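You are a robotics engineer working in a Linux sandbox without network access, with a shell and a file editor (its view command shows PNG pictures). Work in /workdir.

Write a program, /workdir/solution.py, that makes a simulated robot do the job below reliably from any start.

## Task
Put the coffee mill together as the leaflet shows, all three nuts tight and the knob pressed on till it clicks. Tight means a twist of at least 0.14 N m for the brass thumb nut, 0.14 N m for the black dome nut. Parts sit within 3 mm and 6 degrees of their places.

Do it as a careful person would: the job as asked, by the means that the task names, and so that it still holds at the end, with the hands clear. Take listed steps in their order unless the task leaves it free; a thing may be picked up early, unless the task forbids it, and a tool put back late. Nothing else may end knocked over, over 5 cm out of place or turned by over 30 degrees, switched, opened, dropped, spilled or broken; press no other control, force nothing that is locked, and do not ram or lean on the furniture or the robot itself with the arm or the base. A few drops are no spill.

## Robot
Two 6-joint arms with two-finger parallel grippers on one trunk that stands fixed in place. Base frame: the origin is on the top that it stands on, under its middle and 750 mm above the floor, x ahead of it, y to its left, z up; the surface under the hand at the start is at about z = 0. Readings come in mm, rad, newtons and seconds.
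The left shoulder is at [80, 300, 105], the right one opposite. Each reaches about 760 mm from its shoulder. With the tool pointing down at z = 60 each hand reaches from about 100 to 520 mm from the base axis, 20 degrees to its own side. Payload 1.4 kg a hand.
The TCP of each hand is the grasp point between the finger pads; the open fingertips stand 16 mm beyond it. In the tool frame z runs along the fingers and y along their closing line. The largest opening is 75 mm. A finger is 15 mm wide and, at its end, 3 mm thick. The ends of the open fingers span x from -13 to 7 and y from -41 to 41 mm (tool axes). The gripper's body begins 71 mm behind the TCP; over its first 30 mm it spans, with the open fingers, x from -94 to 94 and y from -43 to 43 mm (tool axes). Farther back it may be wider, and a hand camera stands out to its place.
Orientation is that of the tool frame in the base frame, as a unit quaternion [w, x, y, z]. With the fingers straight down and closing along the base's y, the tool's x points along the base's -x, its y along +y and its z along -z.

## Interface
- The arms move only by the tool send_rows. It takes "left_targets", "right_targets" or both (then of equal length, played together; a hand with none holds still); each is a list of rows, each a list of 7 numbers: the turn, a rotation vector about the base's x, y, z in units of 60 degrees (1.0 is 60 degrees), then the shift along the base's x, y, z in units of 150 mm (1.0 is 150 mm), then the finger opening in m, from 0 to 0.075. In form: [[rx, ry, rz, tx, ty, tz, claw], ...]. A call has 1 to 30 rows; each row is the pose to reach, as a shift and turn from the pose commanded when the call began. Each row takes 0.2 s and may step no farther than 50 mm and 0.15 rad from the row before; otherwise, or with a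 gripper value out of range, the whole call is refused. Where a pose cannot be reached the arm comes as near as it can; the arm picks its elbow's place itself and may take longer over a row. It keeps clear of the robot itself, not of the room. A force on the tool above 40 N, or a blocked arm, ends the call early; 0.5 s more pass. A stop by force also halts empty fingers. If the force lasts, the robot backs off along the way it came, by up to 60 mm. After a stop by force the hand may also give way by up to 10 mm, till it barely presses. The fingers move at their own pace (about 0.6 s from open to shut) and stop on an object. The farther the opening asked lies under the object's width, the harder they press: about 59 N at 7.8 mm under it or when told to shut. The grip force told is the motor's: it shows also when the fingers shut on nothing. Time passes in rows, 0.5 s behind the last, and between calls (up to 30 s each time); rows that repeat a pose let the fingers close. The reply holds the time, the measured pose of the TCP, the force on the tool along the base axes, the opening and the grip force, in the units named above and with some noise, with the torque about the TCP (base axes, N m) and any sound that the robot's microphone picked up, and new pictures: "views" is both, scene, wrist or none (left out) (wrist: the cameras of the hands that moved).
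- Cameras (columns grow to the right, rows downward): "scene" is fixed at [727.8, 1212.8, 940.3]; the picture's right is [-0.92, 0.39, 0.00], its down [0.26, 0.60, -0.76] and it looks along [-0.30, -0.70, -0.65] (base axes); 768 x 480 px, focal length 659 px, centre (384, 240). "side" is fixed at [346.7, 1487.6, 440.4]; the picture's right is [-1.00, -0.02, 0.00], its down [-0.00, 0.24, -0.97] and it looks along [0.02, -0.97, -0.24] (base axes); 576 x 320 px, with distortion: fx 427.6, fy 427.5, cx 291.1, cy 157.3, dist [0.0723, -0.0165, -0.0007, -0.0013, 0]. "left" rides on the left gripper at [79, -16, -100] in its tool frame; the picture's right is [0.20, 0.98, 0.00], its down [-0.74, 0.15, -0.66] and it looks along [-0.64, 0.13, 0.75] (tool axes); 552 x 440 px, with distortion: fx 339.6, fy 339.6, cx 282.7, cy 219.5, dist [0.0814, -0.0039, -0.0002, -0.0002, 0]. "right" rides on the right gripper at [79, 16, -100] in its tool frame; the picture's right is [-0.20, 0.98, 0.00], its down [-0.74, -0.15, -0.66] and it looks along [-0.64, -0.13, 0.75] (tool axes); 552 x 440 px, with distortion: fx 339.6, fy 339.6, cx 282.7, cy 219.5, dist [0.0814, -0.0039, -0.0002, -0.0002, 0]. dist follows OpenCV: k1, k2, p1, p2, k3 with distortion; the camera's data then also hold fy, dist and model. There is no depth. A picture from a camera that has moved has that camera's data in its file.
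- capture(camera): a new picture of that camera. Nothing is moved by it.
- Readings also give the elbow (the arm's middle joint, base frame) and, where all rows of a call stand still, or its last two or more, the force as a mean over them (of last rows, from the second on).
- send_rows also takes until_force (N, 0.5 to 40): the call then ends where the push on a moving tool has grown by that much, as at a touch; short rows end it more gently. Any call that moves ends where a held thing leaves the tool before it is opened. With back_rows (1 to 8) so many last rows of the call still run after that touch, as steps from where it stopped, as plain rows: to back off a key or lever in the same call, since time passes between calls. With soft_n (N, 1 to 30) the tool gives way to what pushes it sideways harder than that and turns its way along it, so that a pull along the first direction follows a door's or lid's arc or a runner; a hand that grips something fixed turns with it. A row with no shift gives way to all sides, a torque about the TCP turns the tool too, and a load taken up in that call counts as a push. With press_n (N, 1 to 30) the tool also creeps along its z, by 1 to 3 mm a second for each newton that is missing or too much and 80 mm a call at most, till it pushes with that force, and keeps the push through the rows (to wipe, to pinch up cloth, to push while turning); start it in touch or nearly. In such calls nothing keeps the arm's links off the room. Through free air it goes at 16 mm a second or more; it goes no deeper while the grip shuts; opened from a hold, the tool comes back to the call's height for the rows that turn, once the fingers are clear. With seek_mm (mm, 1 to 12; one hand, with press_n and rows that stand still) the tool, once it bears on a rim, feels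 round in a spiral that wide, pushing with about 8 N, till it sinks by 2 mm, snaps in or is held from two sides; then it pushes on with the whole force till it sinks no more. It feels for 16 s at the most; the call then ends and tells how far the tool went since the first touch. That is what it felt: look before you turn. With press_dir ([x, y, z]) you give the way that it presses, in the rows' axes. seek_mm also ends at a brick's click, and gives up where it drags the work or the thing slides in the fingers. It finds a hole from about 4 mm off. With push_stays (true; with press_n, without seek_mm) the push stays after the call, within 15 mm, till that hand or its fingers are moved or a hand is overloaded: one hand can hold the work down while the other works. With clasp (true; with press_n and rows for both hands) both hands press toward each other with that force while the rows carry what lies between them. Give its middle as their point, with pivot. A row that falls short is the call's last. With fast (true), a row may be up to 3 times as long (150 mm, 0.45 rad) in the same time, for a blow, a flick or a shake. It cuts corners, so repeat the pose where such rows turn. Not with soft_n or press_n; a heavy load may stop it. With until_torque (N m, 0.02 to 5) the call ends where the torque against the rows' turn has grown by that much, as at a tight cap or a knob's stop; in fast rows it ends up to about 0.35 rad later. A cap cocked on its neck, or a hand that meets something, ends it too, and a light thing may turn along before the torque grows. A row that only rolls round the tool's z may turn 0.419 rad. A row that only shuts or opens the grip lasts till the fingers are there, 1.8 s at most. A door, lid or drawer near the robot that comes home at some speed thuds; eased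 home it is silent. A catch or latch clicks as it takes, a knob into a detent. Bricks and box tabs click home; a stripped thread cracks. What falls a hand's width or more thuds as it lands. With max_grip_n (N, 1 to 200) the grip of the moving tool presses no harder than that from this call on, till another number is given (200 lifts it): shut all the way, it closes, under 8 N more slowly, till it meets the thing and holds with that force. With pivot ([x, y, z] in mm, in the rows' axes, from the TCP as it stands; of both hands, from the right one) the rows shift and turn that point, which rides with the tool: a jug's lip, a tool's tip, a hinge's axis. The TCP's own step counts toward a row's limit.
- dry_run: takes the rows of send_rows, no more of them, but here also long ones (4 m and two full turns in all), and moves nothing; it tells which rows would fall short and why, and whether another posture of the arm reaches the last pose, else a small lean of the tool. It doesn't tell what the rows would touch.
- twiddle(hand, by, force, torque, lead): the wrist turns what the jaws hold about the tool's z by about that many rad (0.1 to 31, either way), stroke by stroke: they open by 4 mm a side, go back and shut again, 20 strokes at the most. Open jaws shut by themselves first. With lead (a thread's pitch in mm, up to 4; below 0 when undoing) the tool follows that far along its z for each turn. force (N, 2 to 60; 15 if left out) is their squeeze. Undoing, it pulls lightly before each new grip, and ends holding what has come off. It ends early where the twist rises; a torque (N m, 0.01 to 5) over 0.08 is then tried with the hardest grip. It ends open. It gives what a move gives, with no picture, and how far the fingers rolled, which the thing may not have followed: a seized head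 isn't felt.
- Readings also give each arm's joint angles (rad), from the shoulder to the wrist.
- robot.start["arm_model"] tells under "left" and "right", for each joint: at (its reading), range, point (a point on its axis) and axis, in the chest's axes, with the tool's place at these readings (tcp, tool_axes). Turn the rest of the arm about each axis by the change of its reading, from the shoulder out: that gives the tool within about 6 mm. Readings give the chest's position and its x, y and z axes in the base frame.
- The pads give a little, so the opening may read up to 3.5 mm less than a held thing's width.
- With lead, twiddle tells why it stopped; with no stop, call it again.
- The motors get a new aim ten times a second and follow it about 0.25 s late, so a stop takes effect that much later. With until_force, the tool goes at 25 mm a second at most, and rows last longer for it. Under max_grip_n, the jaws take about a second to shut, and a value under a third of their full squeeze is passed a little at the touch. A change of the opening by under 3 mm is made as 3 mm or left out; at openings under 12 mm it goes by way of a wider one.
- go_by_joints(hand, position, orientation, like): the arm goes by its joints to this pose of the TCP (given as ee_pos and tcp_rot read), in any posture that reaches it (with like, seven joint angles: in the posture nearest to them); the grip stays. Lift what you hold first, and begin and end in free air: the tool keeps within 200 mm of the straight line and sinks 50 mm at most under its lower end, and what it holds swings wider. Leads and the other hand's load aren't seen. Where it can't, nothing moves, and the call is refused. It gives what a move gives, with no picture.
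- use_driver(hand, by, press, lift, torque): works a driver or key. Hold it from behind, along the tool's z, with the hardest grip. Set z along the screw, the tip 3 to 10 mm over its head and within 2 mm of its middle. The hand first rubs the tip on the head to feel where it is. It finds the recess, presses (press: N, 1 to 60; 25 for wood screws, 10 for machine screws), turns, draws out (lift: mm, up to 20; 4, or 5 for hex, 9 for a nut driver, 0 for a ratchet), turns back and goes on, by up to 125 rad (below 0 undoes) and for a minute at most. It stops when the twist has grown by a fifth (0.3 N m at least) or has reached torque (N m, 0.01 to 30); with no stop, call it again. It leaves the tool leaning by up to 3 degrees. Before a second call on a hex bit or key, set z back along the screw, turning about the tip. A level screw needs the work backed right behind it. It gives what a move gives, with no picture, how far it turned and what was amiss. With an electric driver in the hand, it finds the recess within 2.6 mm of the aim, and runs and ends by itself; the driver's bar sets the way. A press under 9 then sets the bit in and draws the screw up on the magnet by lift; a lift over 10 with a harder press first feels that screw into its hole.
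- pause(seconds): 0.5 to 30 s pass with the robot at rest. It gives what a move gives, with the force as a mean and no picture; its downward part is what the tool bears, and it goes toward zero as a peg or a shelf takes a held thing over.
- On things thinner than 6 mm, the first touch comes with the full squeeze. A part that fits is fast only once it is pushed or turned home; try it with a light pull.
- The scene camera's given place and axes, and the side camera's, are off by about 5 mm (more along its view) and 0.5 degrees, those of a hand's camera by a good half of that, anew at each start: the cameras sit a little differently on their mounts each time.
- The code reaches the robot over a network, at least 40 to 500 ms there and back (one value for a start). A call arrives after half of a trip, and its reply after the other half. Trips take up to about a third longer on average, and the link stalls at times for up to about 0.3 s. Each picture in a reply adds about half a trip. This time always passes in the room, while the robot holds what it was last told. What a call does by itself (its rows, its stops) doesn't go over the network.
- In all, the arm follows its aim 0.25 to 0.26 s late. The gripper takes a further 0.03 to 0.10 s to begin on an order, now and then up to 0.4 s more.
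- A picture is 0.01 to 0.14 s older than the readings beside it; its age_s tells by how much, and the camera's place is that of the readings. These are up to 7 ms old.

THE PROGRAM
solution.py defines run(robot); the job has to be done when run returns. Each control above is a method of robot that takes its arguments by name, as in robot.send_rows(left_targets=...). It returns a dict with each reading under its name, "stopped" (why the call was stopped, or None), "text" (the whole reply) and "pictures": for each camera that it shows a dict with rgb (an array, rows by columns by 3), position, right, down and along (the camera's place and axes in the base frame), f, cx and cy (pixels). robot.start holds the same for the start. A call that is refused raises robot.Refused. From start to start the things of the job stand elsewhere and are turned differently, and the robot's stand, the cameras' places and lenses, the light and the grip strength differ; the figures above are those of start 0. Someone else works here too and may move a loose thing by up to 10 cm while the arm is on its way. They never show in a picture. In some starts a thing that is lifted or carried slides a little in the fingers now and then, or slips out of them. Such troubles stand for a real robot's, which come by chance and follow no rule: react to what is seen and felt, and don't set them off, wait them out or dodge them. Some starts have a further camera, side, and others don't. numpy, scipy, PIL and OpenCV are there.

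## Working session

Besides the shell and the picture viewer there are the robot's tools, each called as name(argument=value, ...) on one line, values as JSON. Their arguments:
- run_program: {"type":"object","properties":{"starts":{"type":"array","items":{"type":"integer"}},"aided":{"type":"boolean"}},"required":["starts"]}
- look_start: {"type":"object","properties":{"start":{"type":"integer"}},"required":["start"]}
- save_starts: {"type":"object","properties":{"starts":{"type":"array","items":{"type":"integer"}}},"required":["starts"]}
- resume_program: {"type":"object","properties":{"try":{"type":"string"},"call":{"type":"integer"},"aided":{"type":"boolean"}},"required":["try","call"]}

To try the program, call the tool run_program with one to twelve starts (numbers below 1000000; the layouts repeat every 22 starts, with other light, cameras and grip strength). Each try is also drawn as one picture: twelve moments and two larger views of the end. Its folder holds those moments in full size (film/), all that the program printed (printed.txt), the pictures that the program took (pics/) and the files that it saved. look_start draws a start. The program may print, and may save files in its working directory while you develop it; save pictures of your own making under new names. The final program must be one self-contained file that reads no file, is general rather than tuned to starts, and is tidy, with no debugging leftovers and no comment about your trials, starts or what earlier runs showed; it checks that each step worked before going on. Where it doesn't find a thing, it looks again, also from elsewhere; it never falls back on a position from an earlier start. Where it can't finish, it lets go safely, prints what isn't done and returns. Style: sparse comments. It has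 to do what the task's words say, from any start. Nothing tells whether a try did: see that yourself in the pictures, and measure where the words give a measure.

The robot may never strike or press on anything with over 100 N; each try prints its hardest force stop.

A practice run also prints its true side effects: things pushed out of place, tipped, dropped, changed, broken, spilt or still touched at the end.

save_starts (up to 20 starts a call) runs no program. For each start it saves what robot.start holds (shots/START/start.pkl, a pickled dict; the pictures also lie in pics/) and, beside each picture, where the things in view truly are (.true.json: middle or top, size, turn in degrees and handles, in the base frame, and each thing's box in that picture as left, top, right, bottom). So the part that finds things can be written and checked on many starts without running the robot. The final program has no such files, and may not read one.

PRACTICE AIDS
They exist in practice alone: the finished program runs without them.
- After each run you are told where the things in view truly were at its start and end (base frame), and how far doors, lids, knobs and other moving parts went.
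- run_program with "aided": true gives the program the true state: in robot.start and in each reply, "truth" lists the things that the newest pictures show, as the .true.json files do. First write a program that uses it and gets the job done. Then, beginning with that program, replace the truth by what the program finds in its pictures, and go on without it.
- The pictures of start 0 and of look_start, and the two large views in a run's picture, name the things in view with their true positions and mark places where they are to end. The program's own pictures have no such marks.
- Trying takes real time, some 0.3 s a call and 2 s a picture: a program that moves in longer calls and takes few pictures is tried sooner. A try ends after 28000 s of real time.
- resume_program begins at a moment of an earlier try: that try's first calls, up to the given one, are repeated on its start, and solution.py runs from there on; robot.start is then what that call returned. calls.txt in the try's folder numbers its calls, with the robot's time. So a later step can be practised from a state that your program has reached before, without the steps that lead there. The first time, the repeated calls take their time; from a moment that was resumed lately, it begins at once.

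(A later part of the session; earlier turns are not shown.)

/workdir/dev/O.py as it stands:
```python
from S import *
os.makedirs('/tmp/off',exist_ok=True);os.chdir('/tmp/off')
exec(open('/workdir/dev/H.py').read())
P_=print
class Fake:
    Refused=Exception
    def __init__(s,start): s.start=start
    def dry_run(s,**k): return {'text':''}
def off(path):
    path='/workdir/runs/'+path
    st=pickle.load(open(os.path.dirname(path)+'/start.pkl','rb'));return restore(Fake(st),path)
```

```bash
cd /workdir && cat src/60_world.py
```

```text
# ---------------------------------------------------------------- the table and what is on it

SEEN = 0.56
ON_TABLE = spread((3, 3, 0.1), (0.1, 0.1, 3))
SKIN = finger_skin()
MAST = 52.0
MAST_LINE = vec(0, 0, 70), vec(-162, 0, 540)
GAZES = [rx(0.29) @ ry(aside) for aside in (0, 0.22, -0.22, 0.42, -0.42)]
MIDWAY = vec(0, -0.18, 1.5, 1.33, 0, 0)


class Thing:
    """A part, or the easel. Its pose counts from its parent: an arm, another thing or the table (None)."""

    def __init__(self, belief, name, solid):
        self.belief, self.name, self.kind, self.solid = belief, name, name.split()[0], solid
        self.node, self.parent, self.known, self.done = belief.add(ON_TABLE), None, False, False
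        self.slack, self.hint, self.fast = ON_TABLE, None, False
        self.height = solid.hi[2] + 14 * (name == "spindle")
        self.skin = solid.P[np.unique(np.round(solid.P / 6), axis=0, return_index=True)[1]]

    def tool(self):
        return self.node.value() if self.parent is None else self.parent.tool() @ self.node.value()

    @property
    def T(self):
        return self.node.T if self.parent is None else self.parent.T @ self.node.T

    @property
    def middle(self):
        return apply(self.T, self.solid.middle)

    @property
    def top(self):
        return apply(self.T, self.solid.hull)[:, 2].max()

    def hang(self, parent, slack):
        U = self.tool()
        self.belief.assign(self.node, U if parent is None else parent.tool().inverse() @ U)
        self.parent, self.slack = parent, slack

    def put(self, T, cov, parent=None, slack=ON_TABLE):
        self.belief.reset(self.node, T, cov)
        self.parent, self.slack, self.known = parent, slack, True

    def lay(self, T, mm):
        """Note that it lies on the table about as T has it."""
        T = self.solid.resting(*apply(T, self.solid.middle)[:2], self.solid.level(T))
        self.put(T, self.solid.sliding(T, mm, 4), None, self.solid.sliding(T, 3, 4))
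        self.done = False

    def lose(self, near):
        self.hang(None, ON_TABLE)
        self.known, self.hint = False, near

    @property
    def root(self):
        return self.parent.root if isinstance(self.parent, Thing) else self

    def on(self, other):
        return self is other or isinstance(self.parent, Thing) and self.parent.on(other)


def balls(arm, q, width):
    """Middles and radii of balls that cover an arm; the hand's come first, and their number."""
    frames = arm.frames(q, True)
    y, half = -17.0 * arm.side, max(32.0, width / 2 + 8)
    hand = [(a, b, -79, 19) for a in (-78, -55, -32, -10) for b in np.linspace(-half, half, 5)]
    hand += [(87, y, -107, 21), (50, y, -112, 10), (15, y, -118, 10), (-44, 0, -118, 32), (-44, 0, -160, 32)]
    fingers = [np.c_[(SKIN + (0, width / 2, 0)) * (1, s, 1), np.zeros(len(SKIN))] for s in (1, -1)]
    hand = np.vstack(fingers + [hand])
    shoulder, elbow, wrist = (frames[k][:3, 3] for k in (1, 2, 3))
    P = np.vstack([apply(frames[6] @ arm.wander.T, hand[:, :3]), apply(frames[4], [(45, 0, 0), (70, 0, 0), (0, 0, 38)]),
                   np.linspace(wrist, elbow, 6), np.linspace(elbow, shoulder, 6)[1:4]])
    return P, np.r_[hand[:, 3], 33, 33, 33, 38, [42] * 8], len(hand) + 2


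def outer_balls(arm, q, width):
    P, r, _ = balls(arm, q, width)
    some = (r > 0) | (np.arange(len(r)) % 5 == 0)
    return np.vstack([np.c_[P[some], np.maximum(r[some], 5)], [*arm.base[:3, 3], 60]])


def apart(a, b):
    return (cdist(a[:, :3], b[:, :3]) - a[:, 3:] - b[:, 3]).min()


def segment_distance(P, a, b):
    t = np.clip((P - a) @ (b - a) / ((b - a) @ (b - a)), 0, 1)
    return np.linalg.norm(P - a - t[:, None] * (b - a), axis=1)


def explore(arm, ends, free, rng):
    """Grow random trees of postures from both ends till they meet. Gives the way after the first end, or None."""
    trees = [[(q, [q])] for q in ends]

    def grow(tree, goal, most):
        q, way = min(tree, key=lambda node: norm((node[0] - goal) * LEVER))
        new = q + (goal - q) * min(1.0, most / (norm((goal - q) * LEVER) + 1e-6))
        if arm.leeway(new) > min(0.02, arm.leeway(q)) and free(q, new):
            tree.append((new, way + [new]))
            return True
        return False

    for n in range(900):
        tree, other = trees[n % 2], trees[1 - n % 2]
        goal = RAISED + (ends[0] + (ends[1] - ends[0]) * rng.random()) * (1, 0, 0, 0, 0, 1)
        goal = (goal if n % 6 < 4 else ends[n % 2]) + rng.normal(size=6) * 130 / LEVER
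        if grow(tree, goal, rng.uniform(30, 130)) and grow(other, tree[-1][0], np.inf):
            way = trees[0][-1][1] + trees[1][-1][1][-2::-1]
            for k in range(len(way) - 2, 0, -1):
                if norm((way[k + 1] - way[k - 1]) * LEVER) < 260 and free(way[k - 1], way[k + 1]):
                    del way[k]
            return way[1:]
    return None


class World:
    def __init__(self, robot):
        self.robot, self.belief, self.solids = robot, Belief(), kit()
        self.left, self.right = self.arms = [Arm(robot, name, self.belief) for name in ("left", "right")]
        names = ["easel", "body", "drawer", "hopper", "lid", "block", "spindle", "crank", "ring", "wheel", "knob",
                 "dome", "nut 1", "nut 2"]
        self.things = {name: Thing(self.belief, name, self.solids[name.split()[0]]) for name in names}
        self.scene = self.belief.add(spread((4, 4, 8), 0.5), Picture(robot.start["pictures"]["scene"]).given)
        self.fingers = [Solid([finger(s)], 2) for s in (1, -1)]
        self.slide = Solid([box(*SLIDE)], 8, 4)
        self.jaws = Solid([finger(1, OPEN), finger(-1, OPEN)], 1)
        self.jaws.keep_edges(self.jaws.P[:, 2] > np.where(self.jaws.P[:, 0] > 0, -48, -40))
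        self.rng, self.table = np.random.default_rng(1), None

    def __getitem__(self, name):
        return self.things[name]

    def other(self, arm):
        return self.right if arm is self.left else self.left

    # ------------------------------------------------------------ room to move

    def obstacles(self, arm=None, skip=()):
        return [(t.solid, t.T) for t in self.things.values()
                if t.known and t not in skip and (arm is None or t.parent is not arm)]

    def floor(self):
        """The height up to which things may stand that haven't been found."""
        lost = [t for t in self.things.values() if not t.known and t.name != "easel"]
        riders = [t.top for t in self.things.values() if t.known and any(t.on(other) for other in lost)]
        return max([t.height for t in lost] + riders, default=0.0)

    def rooms(self, arm, path, width, load=None, obstacles=None, floor=None, alone=False):
        """For each posture, the least gap between the arm, with a load (thing, pose in the tool), and all else."""
        points, own, post = [], [], arm.base[:3, 3]
        for q in path:
            P, r, hand = balls(arm, q, width)
            if load:
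                extra = apply(arm.place(q) @ load[1], load[0].skin)
                P, r, hand = np.vstack([extra, P]), np.r_[np.zeros(len(extra)), r], hand + len(extra)
            own.append((np.minimum(segment_distance(P[:hand], post * (1, 1, 0), post) - 66,
                                   segment_distance(P[:hand], post, P[-4]) - 48) - r[:hand]).min())
            points.append(P)
        P, r = np.vstack(points), np.tile(r, len(path))
        gap = np.minimum(np.hypot(P[:, 0], P[:, 1]), segment_distance(P, *MAST_LINE)) - MAST
        gap = np.minimum(gap, P[:, 2] - (self.floor() if floor is None else floor))
        if self.table is not None:
            gap = np.minimum(gap, self.unknown(arm, P))
        other = self.other(arm)
        Q = outer_balls(other, other.rest if alone else other.q, other.width)
        near = np.all((P > Q[:, :3].min(0) - 150) & (P < Q[:, :3].max(0) + 150), 1)
        if near.any():
            gap[near] = np.minimum(gap[near], (cdist(P[near], Q[:, :3]) - Q[:, 3]).min(1) - 10)
        for solid, T in self.obstacles(arm) if obstacles is None else obstacles:
            near = np.linalg.norm(P - apply(T, solid.middle), axis=1) - r < solid.radius + 40
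            if near.any():
                gap[near] = np.minimum(gap[near], solid.distance(apply(inv(T), P[near])))
        return np.minimum((gap - r).reshape(len(path), -1).min(1), own)

    def unknown(self, arm, P):
        """How far points stay from where others' things may stand, beside ours, or a wall, behind the easel."""
        beyond, (x, y, _) = self.beyond_table(P), apply(inv(self["easel"].T), P).T
        wall = np.max([125 - y - 0.2 * np.abs(x), 45 - beyond, 262 - np.hypot(*(P - arm.base[:3, 3]).T[:2])], 0)
        return np.minimum(wall, np.maximum(170 - beyond, P[:, 2] - 135))

    def mark_table(self):
        """Take as the free table only what lies between the things that have been seen on it."""
        P = [apply(t.T, t.solid.hull)[:, :2] for t in self.things.values() if t.known]
        P += [circle(40, 8, *self.left.base[:2, 3]), circle(40)]
        self.table = ConvexHull(np.vstack(P + ([] if self.table is None else [self.table.points[self.table.vertices]])))

    def beyond_table(self, P):
        return (P[..., :2] @ self.table.equations[:, :2].T + self.table.equations[:, 2]).max(-1)

    def room(self, *arguments, **options):
        return self.rooms(*arguments, **options).min()

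    def carried(self, arm):
        return arm.held and (arm.held, arm.held.node.T)

    def route(self, arm, goal, roam=False):
        """Joint values to pass on the way to a goal; where the way is long, above all that is loose."""
        width, load, obstacles = max(arm.width, arm.opening), self.carried(arm), self.obstacles(arm)
        tops = [t.top for t in self.things.values() if t.known and not (t.done or t is arm.held or t.name == "easel")]
        height = np.clip(max(tops, default=0) + 16, 60, 135) if load else 135
        ends = np.array([arm.q, goal])
        have = self.rooms(arm, ends, width, load, obstacles) - 1.5

        def free(a, b):
            path = np.linspace(a, b, 2 + int(norm((b - a) * LEVER) / 18))
            need = np.minimum((have + slope * cdist(path * LEVER, ends * LEVER)).min(1), most)
            return np.all(self.rooms(arm, path, width, load, obstacles) > need)

        def raised(q):
            low, high = (v + q * (1, 0, 0, 0, 0, 1) for v in (MIDWAY, RAISED))
            return [q + (low - q) * t for t in (0, 0.1, 0.2, 0.3, 0.45, 0.7)] + list(np.linspace(low, high, 4))

        def aloft(q):
            T = arm.place(q)
            P = apply(T, [(0, 0, TIP), (87, 0, -107)])
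            lowest = apply(T @ load[1], load[0].skin)[:, 2].min() if load else np.inf
            return min(P[0, 2], P[1, 2] - 21, lowest) > height

        for slope, most in ((0.08, 20), (0.03, 12), (0, 5)):
            if norm((goal - arm.q) * LEVER) < 160 and free(arm.q, goal):
                return [goal]
            options = [[v for v in raised(q) if not roam and aloft(v) and free(q, v)] for q in ends]
            for (_, a), (_, b) in sorted(itertools.product(*map(enumerate, options)), key=lambda p: p[0][0] + p[1][0]):
                if free(a, b):
                    return [a, b, goal]
            way = explore(arm, ends, free, self.rng)
            if way:
                return way
        raise Stuck(f"no free way for the {arm.name} arm")

    def travel(self, arm, goal, alone=True):
        """Take the arm to joint values; the other arm first makes way unless both are at work."""
        if goal is None:
            raise Stuck(f"the {arm.name} hand cannot reach")
        if alone:
            self.park(self.other(arm))
        for attempt in range(4):
            way = self.route(arm, goal, attempt > 1)
            whole = arm.follow([b for a, b in zip([arm.q] + way, way[:-1]) if norm(b - a) > 0.01] + [goal])
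            if whole or norm((goal - arm.q) * LEVER) < 25:
                return
        raise Stuck(f"the {arm.name} arm is held up")

    def park(self, arm):
        if norm((arm.q - arm.rest) * LEVER) > 30:
            self.travel(arm, arm.rest, False)

    def open(self, arm, opening):
        """Set the empty fingers, once they are clear of everything."""
        for attempt in range(3):
            if min(self.room(arm, [arm.q], width) for width in np.linspace(arm.width, opening, 4)) > 5:
                break
            if attempt < 2:
                self.rise(arm, 25)
            else:
                self.park(arm)
        arm.jaws(opening)

    def rise(self, arm, height):
        """Lift the hand straight up, or as nearly so as the arm allows."""
        for way in (UP, unit(UP - arm.T[:3, 2]), -arm.T[:3, 2]):
            for share in (1, 0.7):
                path = arm.straight(arm.T, shifted(arm.T, way * height * share), 9, 2)
                if path:
                    arm.follow(path, 10)
                    return

    def attach(self, arm, thing, point):
        """Note that the fingers have shut on a point of a thing, which centres and squares it."""
        thing.hang(arm, about(point, spread(1.2, 2.5)))
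        arm.held, arm.held_width = thing, arm.width
        T = thing.node.T
        at_point = inv(T) @ pose(apply(T, point))
        A = adjoint(at_point)
        self.belief.loosen(thing.node, A @ spread((0.4, 2, 0.3), (1.5, 0.5, 2)) @ A.T)
        U, axis = thing.node.value() @ at_point, T[:3, 2]
        square = pose(U.T[:3, 3] * (1, 0, 1), rot(np.cross(axis, unit(axis * (1, 0, 1)))))
        self.belief.tell(U, square, (FREE, 0.3, FREE), (1.0 if abs(axis[1]) < 0.2 else FREE, FREE, FREE))

    def spin(self, yaw):
        """Note that the spindle has been turned so that the crank points about this way."""
        node = self["spindle"].node
        node.T = node.T @ flat(0, 0, yaw - yaw_of(self["crank"].T))
        self.belief.loosen(node, spread(0.0, (0, 0, 10)))

    # ------------------------------------------------------------ looking

    def hands(self, camera, arm=None):
        """The grippers' parts as (solid, pose in the camera's axes, margin)."""
        found = []
        for a in self.arms:
            grow, tool = (0.6 if a is arm else 12), inv(camera) @ a.T
            found += [(f, tool @ pose((0, s * a.width / 2, 0)), grow) for f, s in zip(self.fingers, (1, -1))]
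            found.append((self.slide, tool, grow))
        return found

    def screens(self, camera, arm=None, skip=None):
        """All that may hide a thing."""
        return self.hands(camera, arm) + [(t.solid, inv(camera) @ t.T, -0.3 if t.parent or skip and skip.parent else 1.0)
                                          for t in self.things.values() if t.known and t is not skip]

    def measure(self, pic, camera, thing, arm=None, slack=None, need=SEEN):
        """Refine a thing's pose, and the camera's, on one picture. Gives the fit, or None."""
        slack = thing.slack if slack is None else slack
        U = camera().inverse() @ thing.tool()
        fit = locate(pic, thing.solid, U.T, self.belief.spread(U) + slack, self.screens(camera().T, arm, thing),
                     self.rng)
        if fit is None or fit.score < need * thing.solid.crisp:
            return None
        info, pull = fit.blunted()
        fit.moved = surprise(self.belief.spread(U), twist(U.T, fit.T), info, pull) > 18
        if fit.moved:
            self.belief.loosen(thing.node, slack)
        self.belief.update(U, fit.T, info, pull)
        return fit

    def snap(self, arm):
        return Picture(self.robot.capture(camera=arm.name)["pictures"][arm.name])

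    def sight(self, pic, arm, thing):
        """Measure a thing; where it isn't as expected, allow for a greater shift."""
        return (self.measure(pic, arm.camera, thing, arm) or
                self.measure(pic, arm.camera, thing, arm, 16 * thing.slack, SEEN + 0.08))

    def look(self, arm, *things, keen=()):
        """Take a picture and refine what the hand holds, then the given things, large ones first."""
        pic, things = self.snap(arm), sorted({*things, *keen} - {arm.held}, key=lambda t: (-t.solid.radius, t.name))
        fits = {arm.held: self.sight(pic, arm, arm.held)} if arm.held else {}
        for t in things:
            if t.known:
                fits[t] = self.sight(pic, arm, t) if t in keen else self.measure(pic, arm.camera, t, arm)
        return fits

    def near(self, point):
        return [t for t in self.things.values() if t.known and t.name != "easel" and not (t.done and t.name == "ring")
                and norm((t.middle - point) * (1, 1, 0.5)) < 130 + t.solid.radius]

    def watch(self, arm, part=None, surely=False):
        """Look at what the hand holds and, with a part given, at all that is joined to that."""
        root = part and part.root
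        joined = [t for t in self.things.values() if t.on(root) and not (t.name == "ring" and self["hopper"].done)]
        fits = self.look(arm, *joined, keen=[part] * surely)
        if surely and not any(fits.get(t) for t in joined) and not self.check(arm, root):
            raise Stuck(f"the {root.name} is not where it was")

    def check(self, arm, thing):
        """Whether a thing is about where it was thought to be; if not, it counts as lost."""
        if self.look(arm, *self.near(thing.middle), keen=[thing]).get(thing):
            return True
        back, toward = arm.q, unit((thing.middle - arm.base[:3, 3]) * (1, 1, 0))
        for side in (0.7, -0.7):
            q = self.vantage(arm, thing.middle, rz(side) @ toward - 1.2 * UP, 130 + thing.solid.radius, [thing])
            if q is not None:
                self.travel(arm, q, False)
                if self.look(arm, *self.near(thing.middle), keen=[thing]).get(thing):
                    self.travel(arm, back, False)
                    return True
        if thing.parent is self["block"]:
            thing.parent.lose(thing.parent.middle)
        thing.lose(thing.middle)
        return False

    def vantage(self, arm, point, wish, far=190.0, skip=()):
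        """A posture from which the hand camera sees a point, looking as nearly along `wish` as it can."""
        n, noise = 30000, self.rng.normal
        ways = unit(unit(wish) + noise(size=(n, 3)) * self.rng.uniform(0, 0.7, (n, 1)))
        sides, times = unit(np.cross(ways, noise(size=(n, 3)))), 1 + np.abs(noise(0, 0.8, n))
        C = np.tile(np.eye(4), (n, 1, 1))
        C[:, :3] = np.stack([sides, np.cross(ways, sides), ways, point - ways * far * times[:, None]], 2)
        gaze = np.arange(n) % len(GAZES)
        T = C @ np.array([inv(arm.mount.T @ pose(R=R)) for R in GAZES])[gaze]
        cost = np.arccos(np.minimum(ways @ unit(wish), 1)) + 0.5 * times + 0.4 * T[:, 2, 2] + 0.2 * ((gaze + 1) // 2)
        cost += 0.15 * arm.strain(arm.backward(T))
        obstacles, load, blinds = self.obstacles(arm), self.carried(arm), self.obstacles(arm, skip)
        cramped = np.linalg.norm(np.stack([C, T])[..., :2, 3] - arm.base[:2, 3], axis=2).min(0) < 110
        cost[cramped | (ways[:, 2] > -0.35) | (T[:, 2, 3] < self.floor() + 25)] = np.inf
        for k in np.argsort(cost)[:min(250, np.isfinite(cost).sum())]:
            if not any(solid.hides(apply(inv(at), [point]), apply(inv(at), C[k, :3, 3]))[0] for solid, at in blinds):
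                q = arm.solve(T[k], 0.05)
                if q is not None and self.room(arm, [q], max(arm.width, arm.opening), load, obstacles) > 14:
                    return q
        return None

    def wake(self, arm):
        """Correct the hand camera's place by the outline of the open fingers, and lift the hand."""
        U, pic = arm.mount.value().inverse(), Picture(self.robot.start["pictures"][arm.name])
        fit = locate(pic, self.jaws, U.T, self.belief.spread(U) + spread(0.3, 0.1), (), self.rng)
        if fit and fit.score > 0.6:
            self.belief.update(U, fit.T, *fit.blunted())
        arm.anchor(arm.q)
        arm.follow([arm.q + (0, -0.15, -0.09, 0, 0, 0), RAISED + arm.q * (1, 0, 0, 0, 0, 0)])
```

```bash
cd /workdir && cat src/50_arm.py && cat dev/p1.py dev/p3.py
```

```text
# ---------------------------------------------------------------- the arms

DOWN = np.diag([-1.0, 1.0, -1.0])
UPPER, FORE, CROOK = 264.03, math.hypot(244.98, 60.03), math.atan2(60.03, 244.98)
FLANGE = pose((-44, 0, -166.3), DOWN)
STIFFNESS = vec(80, 80, 80, 10.5, 10.5, 10) * 1000
FRICTION = vec(2, 3, 4, 4, 4, 5) / 1000
LEVER = vec(350, 350, 350, 240, 170, 90)
WANDER = about((0, 0, -80), spread(0.9, 0.25))
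FREE = np.inf
RAISED = vec(0, -0.42, 1.3, 1.4, 0, 0)


class Stuck(Exception):
    """A step could not be done."""


class Slipped(Stuck):
    """A held part has left the fingers."""


def links(q):
    a, b, c, d = rz(q[0]), ry(q[1]), ry(q[2] - PI / 2), ry(q[3] - PI / 2)
    return [pose(a[:, 0] * 20, a), pose(b[:, 2] * UPPER, b), pose(c @ (244.98, 0, 60.03), c), pose(d[:, 2] * -74, d),
            pose(R=rx(q[4])), pose(R=rz(q[5])) @ FLANGE]


def sag_terms(q):
    """Rows of: link, axis and how much of each unknown sag this posture brings about."""
    lean, fore = q[1] + q[2] + q[3] - PI, math.sin(q[1] + q[2] - CROOK)
    return [(0, 2, q[0]), (1, 1, math.sin(q[1])), (1, 1, fore), (2, 1, fore), (3, 1, math.sin(lean)),
            (4, 0, math.cos(lean) * math.sin(q[4]))]


def hand_turn(heading, lean=0.0, bank=0.0):
    """Tool axes for fingers that point down, leant forward along the heading and banked across it."""
    return rz(heading) @ ry(-lean) @ rz(bank) @ DOWN


def quaternion_turn(q):
    return Rotation.from_quat(np.roll(q, -1)).as_matrix()


class Arm:
    """One arm. Joint values q are as read; poses are where the tool truly is believed to be."""

    def __init__(self, robot, name, belief):
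        self.robot, self.name, self.belief = robot, name, belief
        self.side = 1 if name == "left" else -1
        start = robot.start
        model = start["arm_model"][name]
        self.base = pose(np.add(start["chest position"], [*model["point"][0][:2], 0]).round())
        self.lo, self.hi = np.sort([self.from_readings(v) for v in np.transpose(model["range"])], 0)
        self.lo[2] = CROOK + 0.12
        self.errors = [belief.add(spread(mm, deg)) for mm, deg in (
            ((7, 7, 3), (0.5, 0.8, 1.3)), ((4, 1, 2), (0.3, 1.3, 0.3)), (2, (0.3, 1.3, 0.3)),
            ((3, 1, 2), (0.3, 2.2, 0.3)), (1.5, (2.2, 0.3, 0.3)), (1, (0.3, 0.3, 2.2)), ((1.5, 1.5, 3), 0.3))]
        self.sag = belief.add(spread(vec(0.25, 0.6, 0.5) * DEG, (0.5, 0.6, 0.6)))
        self.wander = belief.add(WANDER)
        self.read(start)
        self.aim, self.bias, self.visited, self.opening = self.q, np.zeros(6), self.q, OPEN
        self.held, self.held_width, self.load, self.heard = None, 0.0, 0.0, ""
        self.rest = RAISED + vec(1.1 if name == "left" else -0.5, 0, 0, 0, 0, 0)
        mount = inv(self.forward(self.q)) @ Picture(start["pictures"][name]).given
        self.mount = belief.add(spread((1.9, 1.9, 3.5), 0.35), mount)

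    def from_readings(self, j):
        return vec(-self.side * j[0], j[1], j[3], j[4], self.side * (j[5] - PI / 2), self.side * j[6])

    def read(self, reply):
        q = self.from_readings(reply[self.name + "_joint angles"])
        J = self.jacobian(q)[:3]
        miss = np.subtract(reply[self.name + "_ee_pos"], self.forward(q)[:3, 3])
        self.q = q + J.T @ np.linalg.solve(J @ J.T + 1e4 * np.eye(3), miss)
        self.width, self.squeeze = reply[self.name + "_width"], reply[self.name + "_grip_force"]
        self.force = np.array(reply.get(self.name + "_mean force", reply[self.name + "_force"]))
        self.torque = np.array(reply[self.name + "_torque"])

    def frames(self, q, corrected=False):
        T, out = self.base, []
        bend = np.zeros((7, 3))
        if corrected:
            for (link, axis, share), size in zip(sag_terms(q), self.sag.total):
                bend[link, axis] += share * size
        for k, link in enumerate(links(q) + [np.eye(4)]):
            if corrected:
                T = T @ self.errors[k].T @ pose(R=rot(bend[k])) if k < 5 else T @ self.errors[k].T
            out.append(T)
            T = T @ link
        return out

    def forward(self, q):
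        return self.frames(q)[-1]

    def jacobian(self, q, point=None):
        frames = np.array(self.frames(q))
        axes = frames[range(6), :3, (2, 1, 1, 1, 0, 2)]
        point = frames[-1, :3, 3] if point is None else point
        return np.vstack([np.cross(axes, point - frames[:6, :3, 3]).T, axes.T])

    def backward(self, T):
        """Joint values of the flawless arm for a pose, or for an array of poses."""
        M = T[..., :3, :3] * (-1, 1, -1)
        x, y, z = np.moveaxis(T[..., :3, 3] + M @ (44, 0, 166.3) - self.base[:3, 3], -1, 0)
        swing = np.arctan2(y, x)
        c, s = np.cos(swing)[..., None], np.sin(swing)[..., None]
        ahead, across = c * M[..., 0, :] + s * M[..., 1, :], c * M[..., 1, :] - s * M[..., 0, :]
        lean = np.arctan2(ahead[..., 2], M[..., 2, 2])
        x, z = np.hypot(x, y) - 20 + 74 * np.sin(lean), z + 74 * np.cos(lean)
        far = np.clip(np.hypot(x, z), 60, UPPER + FORE - 1e-3)
        shoulder = np.arctan2(x, z) - np.arccos((UPPER ** 2 + far ** 2 - FORE ** 2) / (2 * UPPER * far))
        elbow = PI + CROOK - np.arccos((UPPER ** 2 + FORE ** 2 - far ** 2) / (2 * UPPER * FORE))
        return np.stack([swing, shoulder, elbow, lean + PI - shoulder - elbow,
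                         -np.arcsin(np.clip(across[..., 2], -1, 1)), np.arctan2(across[..., 0], across[..., 1])], -1)

    def leeway(self, q):
        """How far the joints are from their limits, and the wrist from passing over the base."""
        fore = q[..., 1] + q[..., 2]
        out = UPPER * np.sin(q[..., 1]) + FORE * np.sin(fore - CROOK) + 74 * np.sin(fore + q[..., 3])
        return np.minimum(np.minimum(q - self.lo, self.hi - q).min(-1), (out - 20) / 250)

    def strain(self, q):
        """How awkward a posture is; infinite near the joints' limits."""
        leeway = self.leeway(q)
        cost = 0.15 * q[..., 5] ** 2 + 0.6 * q[..., 4] ** 2 + 0.04 / np.maximum(leeway, 0.01)
        return np.where(leeway > 0.04, cost, np.inf)

    def place(self, q):
        return self.frames(q, True)[-1] @ self.wander.T

    def solve(self, T, margin=0.02):
        """The joint values that bring the tool to T, or None."""
        guess = T
        for n in range(3):
            q = self.backward(guess)
            if self.leeway(q) < margin - (0.2, 0.02, 0)[n]:
                return None
            if n < 2:
                guess = T @ inv(self.place(q)) @ self.forward(q)
        return q

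    def nearest(self, T, within=6.0):
        """The joint values that bring the tool to T, or else within so many mm of it; or None."""
        q, limits = self.solve(T, 0.005), (self.lo + 0.006, self.hi - 0.006)
        if q is not None:
            return q
        best = least_squares(lambda v: twist(self.place(v), T) * (1, 1, 1, 80, 80, 80),
                             np.clip(self.backward(T), *limits), bounds=limits, max_nfev=15)
        return best.x if norm(best.fun) < within else None

    def tool(self):
        moved = norm((self.q - self.visited) * LEVER)
        self.belief.fade(self.wander, math.exp(-moved / 700), WANDER)
        self.visited = self.q
        frames = self.frames(self.q, True)
        U, back = Uncertain(frames[-1]), inv(frames[-1])
        for node, T in zip(self.errors, frames):
            U.J[:, node.at] = adjoint(back @ T)
        for k, (link, axis, share) in enumerate(sag_terms(self.q)):
            U.J[:, self.sag.at.start + k] = share * U.J[:, self.errors[link].at.start + 3 + axis]
        return U @ self.wander.value()

    def camera(self):
        return self.tool() @ self.mount.value()

    @property
    def T(self):
        return self.place(self.q)

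    def rows(self, aims, openings=None):
        rows, origin = [], self.forward(self.aim)
        for q, opening in zip(aims, openings or [self.opening] * len(aims)):
            T = self.forward(q)
            turn, shift = rotvec(T[:3, :3] @ origin[:3, :3].T) / (60 * DEG), (T[:3, 3] - origin[:3, 3]) / 150
            rows.append([*map(float, turn), *map(float, shift), opening / 1000])
        return {self.name + "_targets": rows}

    def allowed(self, path, opening):
        """Whether the robot's own check lets the arm through these joint values, coming from above."""
        top = RAISED + path[0] * (1, 0, 0, 0, 0, 1)
        aims = [*np.linspace(self.aim, top, 6)[1:], *np.linspace(top, path[0], 5)[1:], *path[1:]]
        return "meet" not in self.robot.dry_run(**self.rows(aims, [min(opening + 8, OPEN)] * len(aims)))["text"]

    def send(self, aims, openings=None, **options):
        """Play joint aims as rows. False if the call ended early."""
        aims = [np.clip(q, self.lo + 0.004, self.hi - 0.004) for q in aims]
        reply = self.robot.send_rows(**self.rows(aims, openings), **options)
        self.read(reply)
        self.aim, self.opening = aims[-1], openings[-1] if openings else self.opening
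        self.heard += reply["text"]
        whole = not reply["stopped"] and "out of reach" not in reply["text"]
        if not whole:
            self.anchor(self.q + self.lead(self.q))
        if self.held and abs(self.width - self.held_width) > 5:
            raise Slipped(f"the {self.held.name} slipped out of the fingers")
        return whole

    def anchor(self, q):
        """Go to joint values by an absolute command, so that the aim is known exactly."""
        q = np.clip(q, self.lo + 0.01, self.hi - 0.01)
        T = self.forward(q)
        like = [-self.side * q[0], q[1], 0, q[2], q[3], self.side * q[4] + PI / 2, self.side * q[5]]
        turn = np.roll(Rotation.from_matrix(T[:3, :3]).as_quat(), 1)
        try:
            self.read(self.robot.go_by_joints(hand=self.name, position=T[:3, 3].tolist(), orientation=turn.tolist(),
                                              like=[float(v) for v in like]))
            self.aim = q
        except self.robot.Refused:
            self.aim = self.q

    def play(self, aims, pace=40.0, **options):
        """Go through joint aims, at most `pace` mm a row."""
        rows, q = [], self.aim
        for goal in aims:
            n = max(1, math.ceil(norm((goal - q) * LEVER) / (1.5 * pace)))
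            while True:
                way = [q + (goal - q) * k / n for k in range(n + 1)]
                poses = [self.forward(v) for v in way]
                steps = np.array([twist(a, b) for a, b in zip(poses, poses[1:])])
                worst = max(np.linalg.norm(steps[:, :3], axis=1).max() / pace,
                            np.linalg.norm(steps[:, 3:], axis=1).max() / min(0.14, 0.04 + pace / 100))
                if worst <= 1:
                    break
                n = max(n + 1, math.ceil(n * worst))
            rows, q = rows + way[1:], goal
        rows.append(rows[-1])
        return all(self.send(rows[k:k + 30], **options) for k in range(0, len(rows), 30))

    def lead(self, q):
        """How far the aim must lead the joints to bear the load."""
        return self.bias + (self.jacobian(q)[2] * self.load / STIFFNESS if self.load else 0)

    def follow(self, path, pace=40.0, **options):
        """Go through joint values, aiming past each by what friction and load hold back."""
        aims = [b + self.lead(b) + FRICTION * np.tanh((b - a) / 0.002) for a, b in zip([self.q] + path, path)]
        return self.play(aims, pace, **options)

    def straight(self, start, goal, gap, within):
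        """Joint values along the straight way between two poses, or None."""
        w = rotvec(goal[:3, :3] @ start[:3, :3].T)
        d = goal[:3, 3] - start[:3, 3]
        n = max(1, math.ceil(max(norm(d), 150 * norm(w)) / gap))
        path = []
        for k in range(1, n + 1):
            path.append(self.nearest(pose(start[:3, 3] + d * k / n, rot(w * k / n) @ start[:3, :3]), within))
            if path[-1] is None:
                return None
        return path

    def line(self, goal, pace=12.0, within=6.0):
        path = self.straight(self.T, goal, max(pace, 6.0) * 0.95, within)
        if path is None:
            raise Stuck(f"the {self.name} hand cannot reach")
        return self.follow(path, pace)

    def miss(self, goal, point):
        return apply(goal, point) - apply(self.T, point)

    def settle(self, goal, within=0.5, point=(0, 0, 10), tries=3, counts=(1, 1, 1)):
        """Nudge the aim till a point of the tool is where the goal has it, along the axes that count."""
        for _ in range(tries):
            q = self.nearest(goal, 3)
            if q is None or norm(self.miss(goal, point) * counts) < within and norm(twist(self.T, goal)[3:]) < 0.02:
                return
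            error = np.clip(q - self.q, -0.03, 0.03)
            lead = np.clip(self.aim - self.q, -0.05, 0.05)
            wanted = self.bias + 0.7 * FRICTION * np.tanh(error / 0.001)
            lead = np.where((wanted - lead) * error > 0, wanted, lead)
            if not self.play([self.q + lead + 0.8 * error]):
                return
            self.bias = np.clip(self.bias + 0.15 * (self.aim - self.q - self.bias), -0.03, 0.03)

    def yielded(self, q, force, point):
        """How far the aim must lead the joints to press with this force at a point of the tool."""
        return force @ self.jacobian(q, apply(self.forward(q), point))[:3] / STIFFNESS

    def jaws(self, opening, force=200):
        self.send([self.aim] * 4, [float(min(max(opening, 0.0), OPEN))] * 4, max_grip_n=force)


from O import *
def world(k):
    st=pickle.load(open('/workdir/shots/%d/start.pkl'%k,'rb'));w=World(Proxy(Fake(st)));seed(w,k)
    if not w['easel'].known: w['easel'].put(flat(561,344,-PI/2),ON_TABLE)
    for a in w.arms: a.q=a.aim=a.rest
    for t in w.things.values():
        if not t.known: t.put(flat(200,100),ON_TABLE)
    K=w['knob'];m=K.middle;R=rz(yaw_of(K.T) if 0 else np.random.default_rng(k).uniform(-3,3))@ry(80.4*DEG);T=pose(m-R@K.solid.middle,R);T[2,3]-=apply(T,K.solid.hull)[:,2].min();K.put(T,ON_TABLE)
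    return w
def pol(w,T): d=T[:3,3]-w.left.base[:3,3];return '%d/%d/%d'%(math.hypot(*d[:2]),bearing(d)/DEG,yaw_of(T)/DEG)
if __name__=='__main__':
  for k in map(int,sys.argv[1:]):
    w=world(k);P=Planner(w);w.mark_table();t0=time.time();out=[]
    def shift(m): m.thing.put(m.goal,ON_TABLE);out.append('[%s %s>%s%s]'%(m.arm.name[0],m.thing.name,pol(w,m.goal),'L'*(tilt_of(m.goal)>.3)))
    try:
        was=pol(w,w['body'].T);mv=P.choose_site();out.append('site %s>%s t%.0f'%(was,pol(w,P.site) if mv else '',time.time()-t0))
        for t,b,_ in list(P.in_the_way(P.site[None],np.array([mv]))):
            if b[0]:
                m=P.to_spot(t)
                if m: shift(m)
                else: out.append('NOCLEAR '+t.name)
        if mv:
            m=P.to_site(P.site)
            if not m: out.append('NOWAY')
            w['body'].put(P.site,ON_TABLE)
        w['body'].done=True
        for n in SEATS:
            t=w[n]
            if not t.known: continue
            for i in range(4):
                m=P.to_seat(t)
                if m: break
                r=P.to_spot(t) or P.to_clear(t)
                if not r: break
                shift(r)
            if m: out.append('%s:%s%d'%(n[:2],m.arm.name[0],math.acos(-m.G[2,2])/DEG))
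            else: out.append('FAIL '+n)
            t.put(m.goal if m and n!='crank' else pose(SEATS[n].place) if n!='spindle' else pose(SEATS[n].place),ON_TABLE,w[SEATS[n].parent]);t.done=True
            if n=='spindle': t.node.T=pose(SEATS[n].place)
            if t.kind in('nut','dome'): p=P.turning(t,P.site,P.mill(P.site)+[(x.solid,x.T) for x in P.loose()]);out.append('(%s%d)'%(p[1].name[0],(p[3][0]-p[3][1])/DEG) if p else 'NOTURN')
    except Stuck as e: out.append(str(e))
    print(k,*out,'t%.0f'%(time.time()-t0),flush=True)
from p1 import *
w=world(8);P=Planner(w);w.mark_table();b=w['body'];a=w.left
site=flat(*(a.base[:2,3]+300*rz(-45*DEG)[:2,0]),135*DEG)
bl=[t for t,x,_ in P.in_the_way(site[None],np.array([True])) if x[0]];print([t.name for t in bl])
tk=P.takes(a,b,bl);print(len(tk));obs=w.obstacles(skip=[b,*bl])
r0=w.room;import collections;C=collections.Counter()
def room(arm,path,width,load=None,obstacles=None,*k,**kk):
    r=r0(arm,path,width,load,obstacles,*k,**kk)
    if load:
        each={n:r0(arm,path,width,load,[(t.solid,t.T)],*k,**kk) for n,t in w.things.items() if t is not b and t not in bl};base=r0(arm,path,width,load,[],*k,**kk)
        n=min(each,key=each.get);C[n if each[n]<base else 'base',int(r//5*5)]+=1
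    return r
w.room=room
for g in list(tk)[:12]:
    G=P.tools['body'][g]
    if P.passage(a,b,[site,lifted(site,RISE)],g,obs): P.level_way(a,b,G,site,obs)
print(C)
```

```bash
cd /workdir && cat src/90_job.py
```

```text
# ---------------------------------------------------------------- the job

WEIGHT = 13.0
DROOP = turned(np.eye(4), vec(0, 12.5 * DEG, 0), vec(19.5, 0, 0))


class Job:
    def __init__(self, robot):
        self.world = World(robot)
        self.planner, self.finder, self.undo = Planner(self.world), Finder(self.world), {}
        self.troubles, self.surveyed, self.pointings = 0, False, 0

    # ------------------------------------------------------------ taking and putting down

    def grasp(self, move):
        """Shut the fingers on a thing as planned. False if it isn't where it was thought to be."""
        world, arm, thing, hold, G = self.world, move.arm, move.thing, move.hold, move.G
        was, rise = thing.T, self.planner.rise(thing)
        world.open(arm, hold.opening + 4 * (hold.shut == 0))
        world.travel(arm, arm.nearest(lifted(was @ G, rise), 10))
        if not world.check(arm, thing) or norm(thing.middle - apply(was, thing.solid.middle)) > 15:
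            return False
        path, others = [arm.nearest(lifted(thing.T @ G, h), 2) for h in (15, 0)], world.obstacles(skip=[thing])
        if any(q is None for q in path) or world.room(arm, path, hold.opening, None, others, -2) < -2:
            return False
        arm.opening = hold.opening
        arm.line(lifted(thing.T @ G, min(rise, 22)))
        world.look(arm, thing)
        arm.line(lifted(thing.T @ G, 1), 6)
        world.look(arm, thing)
        arm.settle(thing.T @ G, 0.8)
        arm.jaws(hold.shut)
        if abs(arm.width + 1.5 * (1 if hold.shut == 0 else -1) - hold.width) < 4:
            return True
        self.planner.whim += 0.5
        arm.jaws(hold.opening)
        world.rise(arm, rise)
        return False

    def take(self, move):
        world, arm, thing, rise = self.world, move.arm, move.thing, self.planner.rise(move.thing)
        if not self.grasp(move):
            return False
        origin = self.undo[thing].goal if thing.on(world["body"]) and thing in self.undo else thing.T
        self.undo[thing] = Move(arm, thing, move.hold, move.G, thing.T if thing.name == "body" else origin)
        world.attach(arm, thing, apply(move.G, PAD))
        start, arm.load, arm.heard = arm.T, WEIGHT * (thing.name == "body"), ""
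        if not arm.line(lifted(start, rise), 8, 15):
            raise Stuck(f"the {thing.name} is held fast")
        world.watch(arm)
        return True

    def put(self, move):
        """Set the held thing down on the table at the move's goal."""
        world, arm, thing = self.world, move.arm, move.thing

        def tool(height):
            return lifted(move.goal @ inv(thing.node.T), height)

        if thing.name != "body":
            world.travel(arm, arm.nearest(tool(RISE), 15))
        world.look(arm, *world.near(move.goal[:3, 3]))
        arm.line(tool(8), 10, 15)
        for depth in (3, 8):
            arm.line(tool(-depth), 5, 10)
            if thing.T[2, 3] - move.goal[2, 3] > 1.5 - depth:
                break
        self.let_go(arm, move.hold.opening, None)
        world.rise(arm, RISE)
        world.check(arm, thing)

    def let_go(self, arm, opening, parent):
        thing, arm.held, arm.load = arm.held, None, 0.0
        arm.follow([arm.q], 8)
        if parent:
            thing.hang(parent, spread(1.0, 2.0))
        else:
            thing.lay(thing.T, 2)
        arm.jaws(opening)

    def shift(self, move):
        if self.take(move):
            self.put(move)

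    def fetch(self, thing):
        """Get a part into a hand that can fit it; it may have to be brought nearer, turned or freed first."""
        for _ in range(10):
            self.finder.find_lost()
            move = self.planner.to_seat(thing)
            if move and self.take(move):
                return move
            if not move:
                self.rearrange(thing)
        raise Stuck(f"the {thing.name} could not be taken")

    def rearrange(self, thing):
        move = self.planner.to_spot(thing) or self.planner.to_clear(thing)
        if not move and self.planner.raking(thing):
            self.rake(thing)
            return
        move = move or self.planner.to_clear(thing, self.planner.raking)
        if not move:
            raise Stuck(f"the {thing.name} is out of reach")
        self.shift(move)

    def rake(self, thing):
        """Draw a far thing nearer with a finger laid over it."""
        world = self.world
        arm, width, T, pull = self.planner.raking(thing)
        world.open(arm, width)
        world.travel(arm, arm.nearest(lifted(T, RISE), 10))
        if not world.check(arm, thing):
            return
        arm, width, T, pull = self.planner.raking(thing) or (arm, width, T, pull)
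        arm.jaws(width)
        arm.line(lifted(T, RISE), within=12)
        arm.load = -1.5
        arm.line(T, 8, 12)
        arm.line(shifted(T, pull), 7, 12)
        arm.load = 0.0
        world.rise(arm, RISE + 10)
        thing.lose(thing.middle + pull / 2)

    # ------------------------------------------------------------ the steps

    def place_body(self, body):
        planner = self.planner
        if any(t.parent is body for t in self.world.things.values()):
            planner.site, body.done = body.T, True
            return
        moved = np.array([planner.choose_site()])
        for _ in range(10):
            self.finder.find_lost()
            blockers = [thing for thing, blocks, _ in planner.in_the_way(planner.site[None], moved) if blocks[0]]
            if blockers:
                self.rearrange(blockers[0])
                continue
            if moved[0]:
                move = planner.to_site(planner.site)
                if not move:
                    break
                if not self.take(move):
                    continue
                move.arm.follow(move.path, 16)
                self.put(move)
                if not body.known or norm(twist(planner.site, body.T) * (1, 1, 1, 150, 150, 150)) > 30:
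                    break
            planner.site, body.done = body.T, True
            return
        raise Stuck("the body could not be set in a good place")

    def insert(self, thing):
        """Fetch a part and bring it into its seat; it is still held."""
        move = self.fetch(thing)
        for _ in range(2):
            fitting = Fitting(self.world, move)
            if fitting.lower() or thing.name == "knob" and fitting.snapped():
                return move, fitting
            fitting.withdraw()
        raise Stuck(f"the {thing.name} does not go in")

    def release(self, move, fitting, height):
        """Let go of a part, which then comes to rest at this height in its seat."""
        thing, seat = move.thing, fitting.seat
        place = move.goal @ seat.frame @ flat(0, 0, fitting.turn, height) @ inv(seat.frame)
        if thing.name == "crank":
            place = place @ DROOP
        self.let_go(move.arm, move.hold.opening, fitting.parent)
        thing.put(place, spread((0.6, 0.6, 0.4), (0.5, 0.5, 2)), fitting.parent, LOOSE.get(thing.name, spread(1.0, 2.0)))
        self.world.rise(move.arm, 28)
        self.world.watch(move.arm, fitting.parent)

    def seated(self, arm, thing):
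        """Whether the camera shows a part in its seat; a crank that isn't screwed down yet droops."""
        if not self.world.check(arm, thing):
            return False
        seat, T, droops = SEATS[thing.name], thing.node.T, thing.name == "crank"
        miss = seat.frame[:3, :3].T @ (T[:3, 3] - seat.place)
        return abs(miss[2] - 3.3 * droops) < 2.4 and norm(miss[:2]) < 2.8 and tilt_of(T) < (16 if droops else 4) * DEG

    def fit(self, thing):
        if thing.parent is self.world[SEATS[thing.name].parent]:
            arm = self.finder.approach(thing.middle, unit(thing.middle * (1, 1, 0)) - 1.5 * UP, 170, [thing])
            thing.done = bool(arm) and self.seated(arm, thing)
        if not thing.done:
            move, fitting = self.insert(thing)
            self.release(move, fitting, 0.0)
            thing.done = self.seated(move.arm, thing)

    def fit_drawer(self, drawer):
        world, seat = self.world, SEATS["drawer"]
        if drawer.parent is None:
            move, fitting = self.insert(drawer)
            self.release(move, fitting, fitting.offset()[2])
        for beyond in (12, 30, 55):
            arm, poses = self.planner.pushing(drawer)
            world.open(arm, 0)
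            world.travel(arm, arm.nearest(poses[0]))
            if not world.check(arm, drawer):
                return
            arm, poses = self.planner.pushing(drawer, arm)
            arm.line(poses[1])
            arm.line(poses[2], 8)
            arm.play([arm.q + arm.yielded(arm.q, world["body"].T[:3, 1] * beyond / 3, (0, 0, 8))], 8)
            gap = (arm.T[:3, 3] - poses[2][:3, 3]) @ -world["body"].T[:3, 1]
            drawer.put(pose(np.add(seat.place, (0, -max(gap, 0), 0))), spread((1, 3, 0.3), 1), world["body"], spread(2, 2))
            arm.line(shifted(poses[2], world["body"].T[:3, 1] * -(max(gap, 0) + 10)), 10)
            world.rise(arm, RISE)
            world.watch(arm, world["body"])
            if self.seated(arm, drawer):
                drawer.done = True
                return

    def fit_nut(self, nut):
        world, seat = self.world, SEATS[nut.name]
        if nut.parent is None:
            move, fitting = self.insert(nut)
            self.release(move, fitting, seat.rest)
        dome = nut.name == "dome"
        obstacles = world.obstacles(skip=[nut, world["crank"]] if dome else [nut])
        plan = self.planner.turning(nut, world["body"].T, obstacles, yaw_of(world["crank"].T) if dome else None)
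        if not plan:
            raise Stuck(f"there is no room to turn the {nut.name}")
        _, arm, G, stroke, post = plan
        helper, turning = world.other(arm), Turning(world, nut, arm, G, stroke)
        world.park(helper)
        turning.enter()
        if dome:
            world.open(helper, 0)
            world.travel(helper, helper.nearest(post[0]), False)
            world.watch(helper, world["hopper"])
            helper.line(post[1])
        nut.fast = turning.tighten()
        nut.put(pose(seat.place), spread((0.4, 0.4, 0.3), 0.5), nut.parent, spread((1, 1, 4), 2))
        if dome:
            self.free_crank(turning, helper, post)
        turning.leave()
        nut.done = self.seated(arm, nut) and nut.fast

    def free_crank(self, turning, helper, post):
        """Take the barring fingers away and turn the crank by its nut to where the leaflet has it."""
        world, crank, dome = self.world, self.world["crank"], turning.thing
        turning.arm.jaws(turning.opening)
        if dome.fast:
            crank.put(flat(0, 0, yaw_of(crank.node.T), SEATS["crank"].place[2]), spread(0.4, 1), crank.parent,
                      spread(0.6, (1, 1, 5)))
        world.spin(bearing(post[1][:3, 3] - dome.middle) + 11 * DEG)
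        helper.line(post[0], 8)
        found = world.check(helper, crank)
        world.park(helper)
        for _ in range(3):
            turn = self.crank_error()
            if not (found and dome.fast) or abs(turn) < 4 * DEG:
                break
            turning.turn_by(turn)
            world.spin(yaw_of(crank.T) + turn)
            world.look(turning.arm, crank)

    def fit_knob(self, knob):
        if knob.parent is None:
            move, fitting = self.insert(knob)
        else:
            move = self.grip([knob.T])
            move.goal, move.arm.heard = flat(*SEATS["knob"].place[:2], yaw_of(knob.node.T), SEATS["knob"].place[2]), ""
            self.world.attach(move.arm, knob, apply(move.G, PAD))
            fitting = Fitting(self.world, move)
        try:
            fitting.press()
        finally:
            knob.fast |= fitting.snapped()
            if knob.parent is move.arm and abs(move.arm.width - move.arm.held_width) < 5:
                self.release(move, fitting, 0.0 if knob.fast else fitting.offset()[2])
        knob.done = self.seated(move.arm, knob) and knob.fast

    def grip(self, way):
        """Shut the fingers on the knob where it is, in a grip that can follow these poses."""
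        ways = np.array([[way[-1], lifted(way[-1], 28)]])
        move = self.planner.choose(self.world["knob"], way[-1:], ways, np.zeros(1), SEATS["knob"])
        if not move or not self.grasp(move):
            raise Stuck("the knob could not be gripped")
        return move

    def crank_error(self):
        return wrap(yaw_of(self.world["body"].T) - yaw_of(self.world["crank"].T))

    def point_crank(self):
        """Lead the crank round by its knob, toward where the leaflet has it."""
        world, knob = self.world, self.world["knob"]
        turn, axis = np.clip(self.crank_error(), -30 * DEG, 30 * DEG), world["spindle"].T[:3, 3]
        way = [shifted(knob.T, apply(turned(np.eye(4), UP * a, axis), knob.middle) - knob.middle)
               for a in np.linspace(0, turn, 4)[1:]]
        move = self.grip(way)
        arm, G = move.arm, inv(knob.T) @ move.arm.T
        for T in way:
            arm.line(T @ G, 6)
        arm.settle(way[-1] @ G, 1.0, counts=(1, 1, 0))
        arm.jaws(move.hold.opening)
        world.spin(bearing(apply(arm.T @ inv(G), knob.solid.middle) - axis))
        world.rise(arm, 28)
        world.check(arm, world["crank"])

    # ------------------------------------------------------------ the whole

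    def put_back(self, move):
        if move.thing.name == "spindle" and tilt_of(move.goal) < 20 * DEG:
            move = Move(move.arm, move.thing, move.hold, move.G, inv(self.world["block"].T) @ move.goal)
            fitting = Fitting(self.world, move, STAND)
            fitting.lower()
            self.release(move, fitting, 0.0)
        else:
            self.put(move)

    def recover(self):
        """Empty the hands and take them out of the way."""
        world = self.world
        for arm in sorted(world.arms, key=lambda a: a.T[2, 3]):
            thing, arm.load = arm.held, WEIGHT * (arm.held is world["body"])
            if thing and abs(arm.width - arm.held_width) > 5:
                arm.held, arm.load = None, 0.0
                thing.lose(thing.middle)
            elif thing:
                world.rise(arm, 30)
                self.put_back(self.undo[thing])
            elif arm.width > 5 and arm.squeeze > 5:
                arm.jaws(arm.width + 12)
            if norm((arm.q - arm.rest) * LEVER) > 30:
                world.rise(arm, RISE)
        for arm in world.arms:
            world.park(arm)

    def advance(self):
        """Do the first step that is still open. False if there is none."""
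        world = self.world
        self.finder.find_lost()
        thing = next((world[name] for name in ("body", *SEATS) if not world[name].done), None)
        if thing:
            steps = {"body": self.place_body, "drawer": self.fit_drawer, "nut": self.fit_nut, "dome": self.fit_nut,
                     "knob": self.fit_knob}
            steps.get(thing.kind, self.fit)(thing)
            if not thing.done:
                raise Stuck(f"the {thing.name} is not in its place")
        elif abs(self.crank_error()) > (1.5 + self.pointings / 2) * DEG and self.pointings < 8:
            self.pointings += 1
            self.point_crank()
        else:
            return False
        return True

    def attempt(self, action):
        """Whether an action went through."""
        try:
            action()
            return True
        except (Stuck, self.world.robot.Refused) as trouble:
            print(trouble)
            return False

    def work(self):
        if any(arm.held for arm in self.world.arms):
            self.recover()
        if not self.surveyed:
            self.finder.survey()
            self.surveyed = True
        while self.advance():
            self.troubles, self.planner.whim = 0, 0.0

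    def run(self):
        for arm in self.world.arms:
            self.attempt(lambda: self.world.wake(arm))
        for _ in range(20):
            if self.attempt(self.work) or self.troubles > 4:
                break
            self.troubles += 1
            self.planner.whim += 0.5
            self.attempt(self.recover)
        for _ in range(3):
            if self.attempt(self.recover):
                break
        missing = [name for name in SEATS if not (self.world[name].done and self.world[name].known)]
        print("Not in place: " + ", ".join(missing) if missing else "The mill is put together.")


def run(robot):
    Job(robot).run()
```

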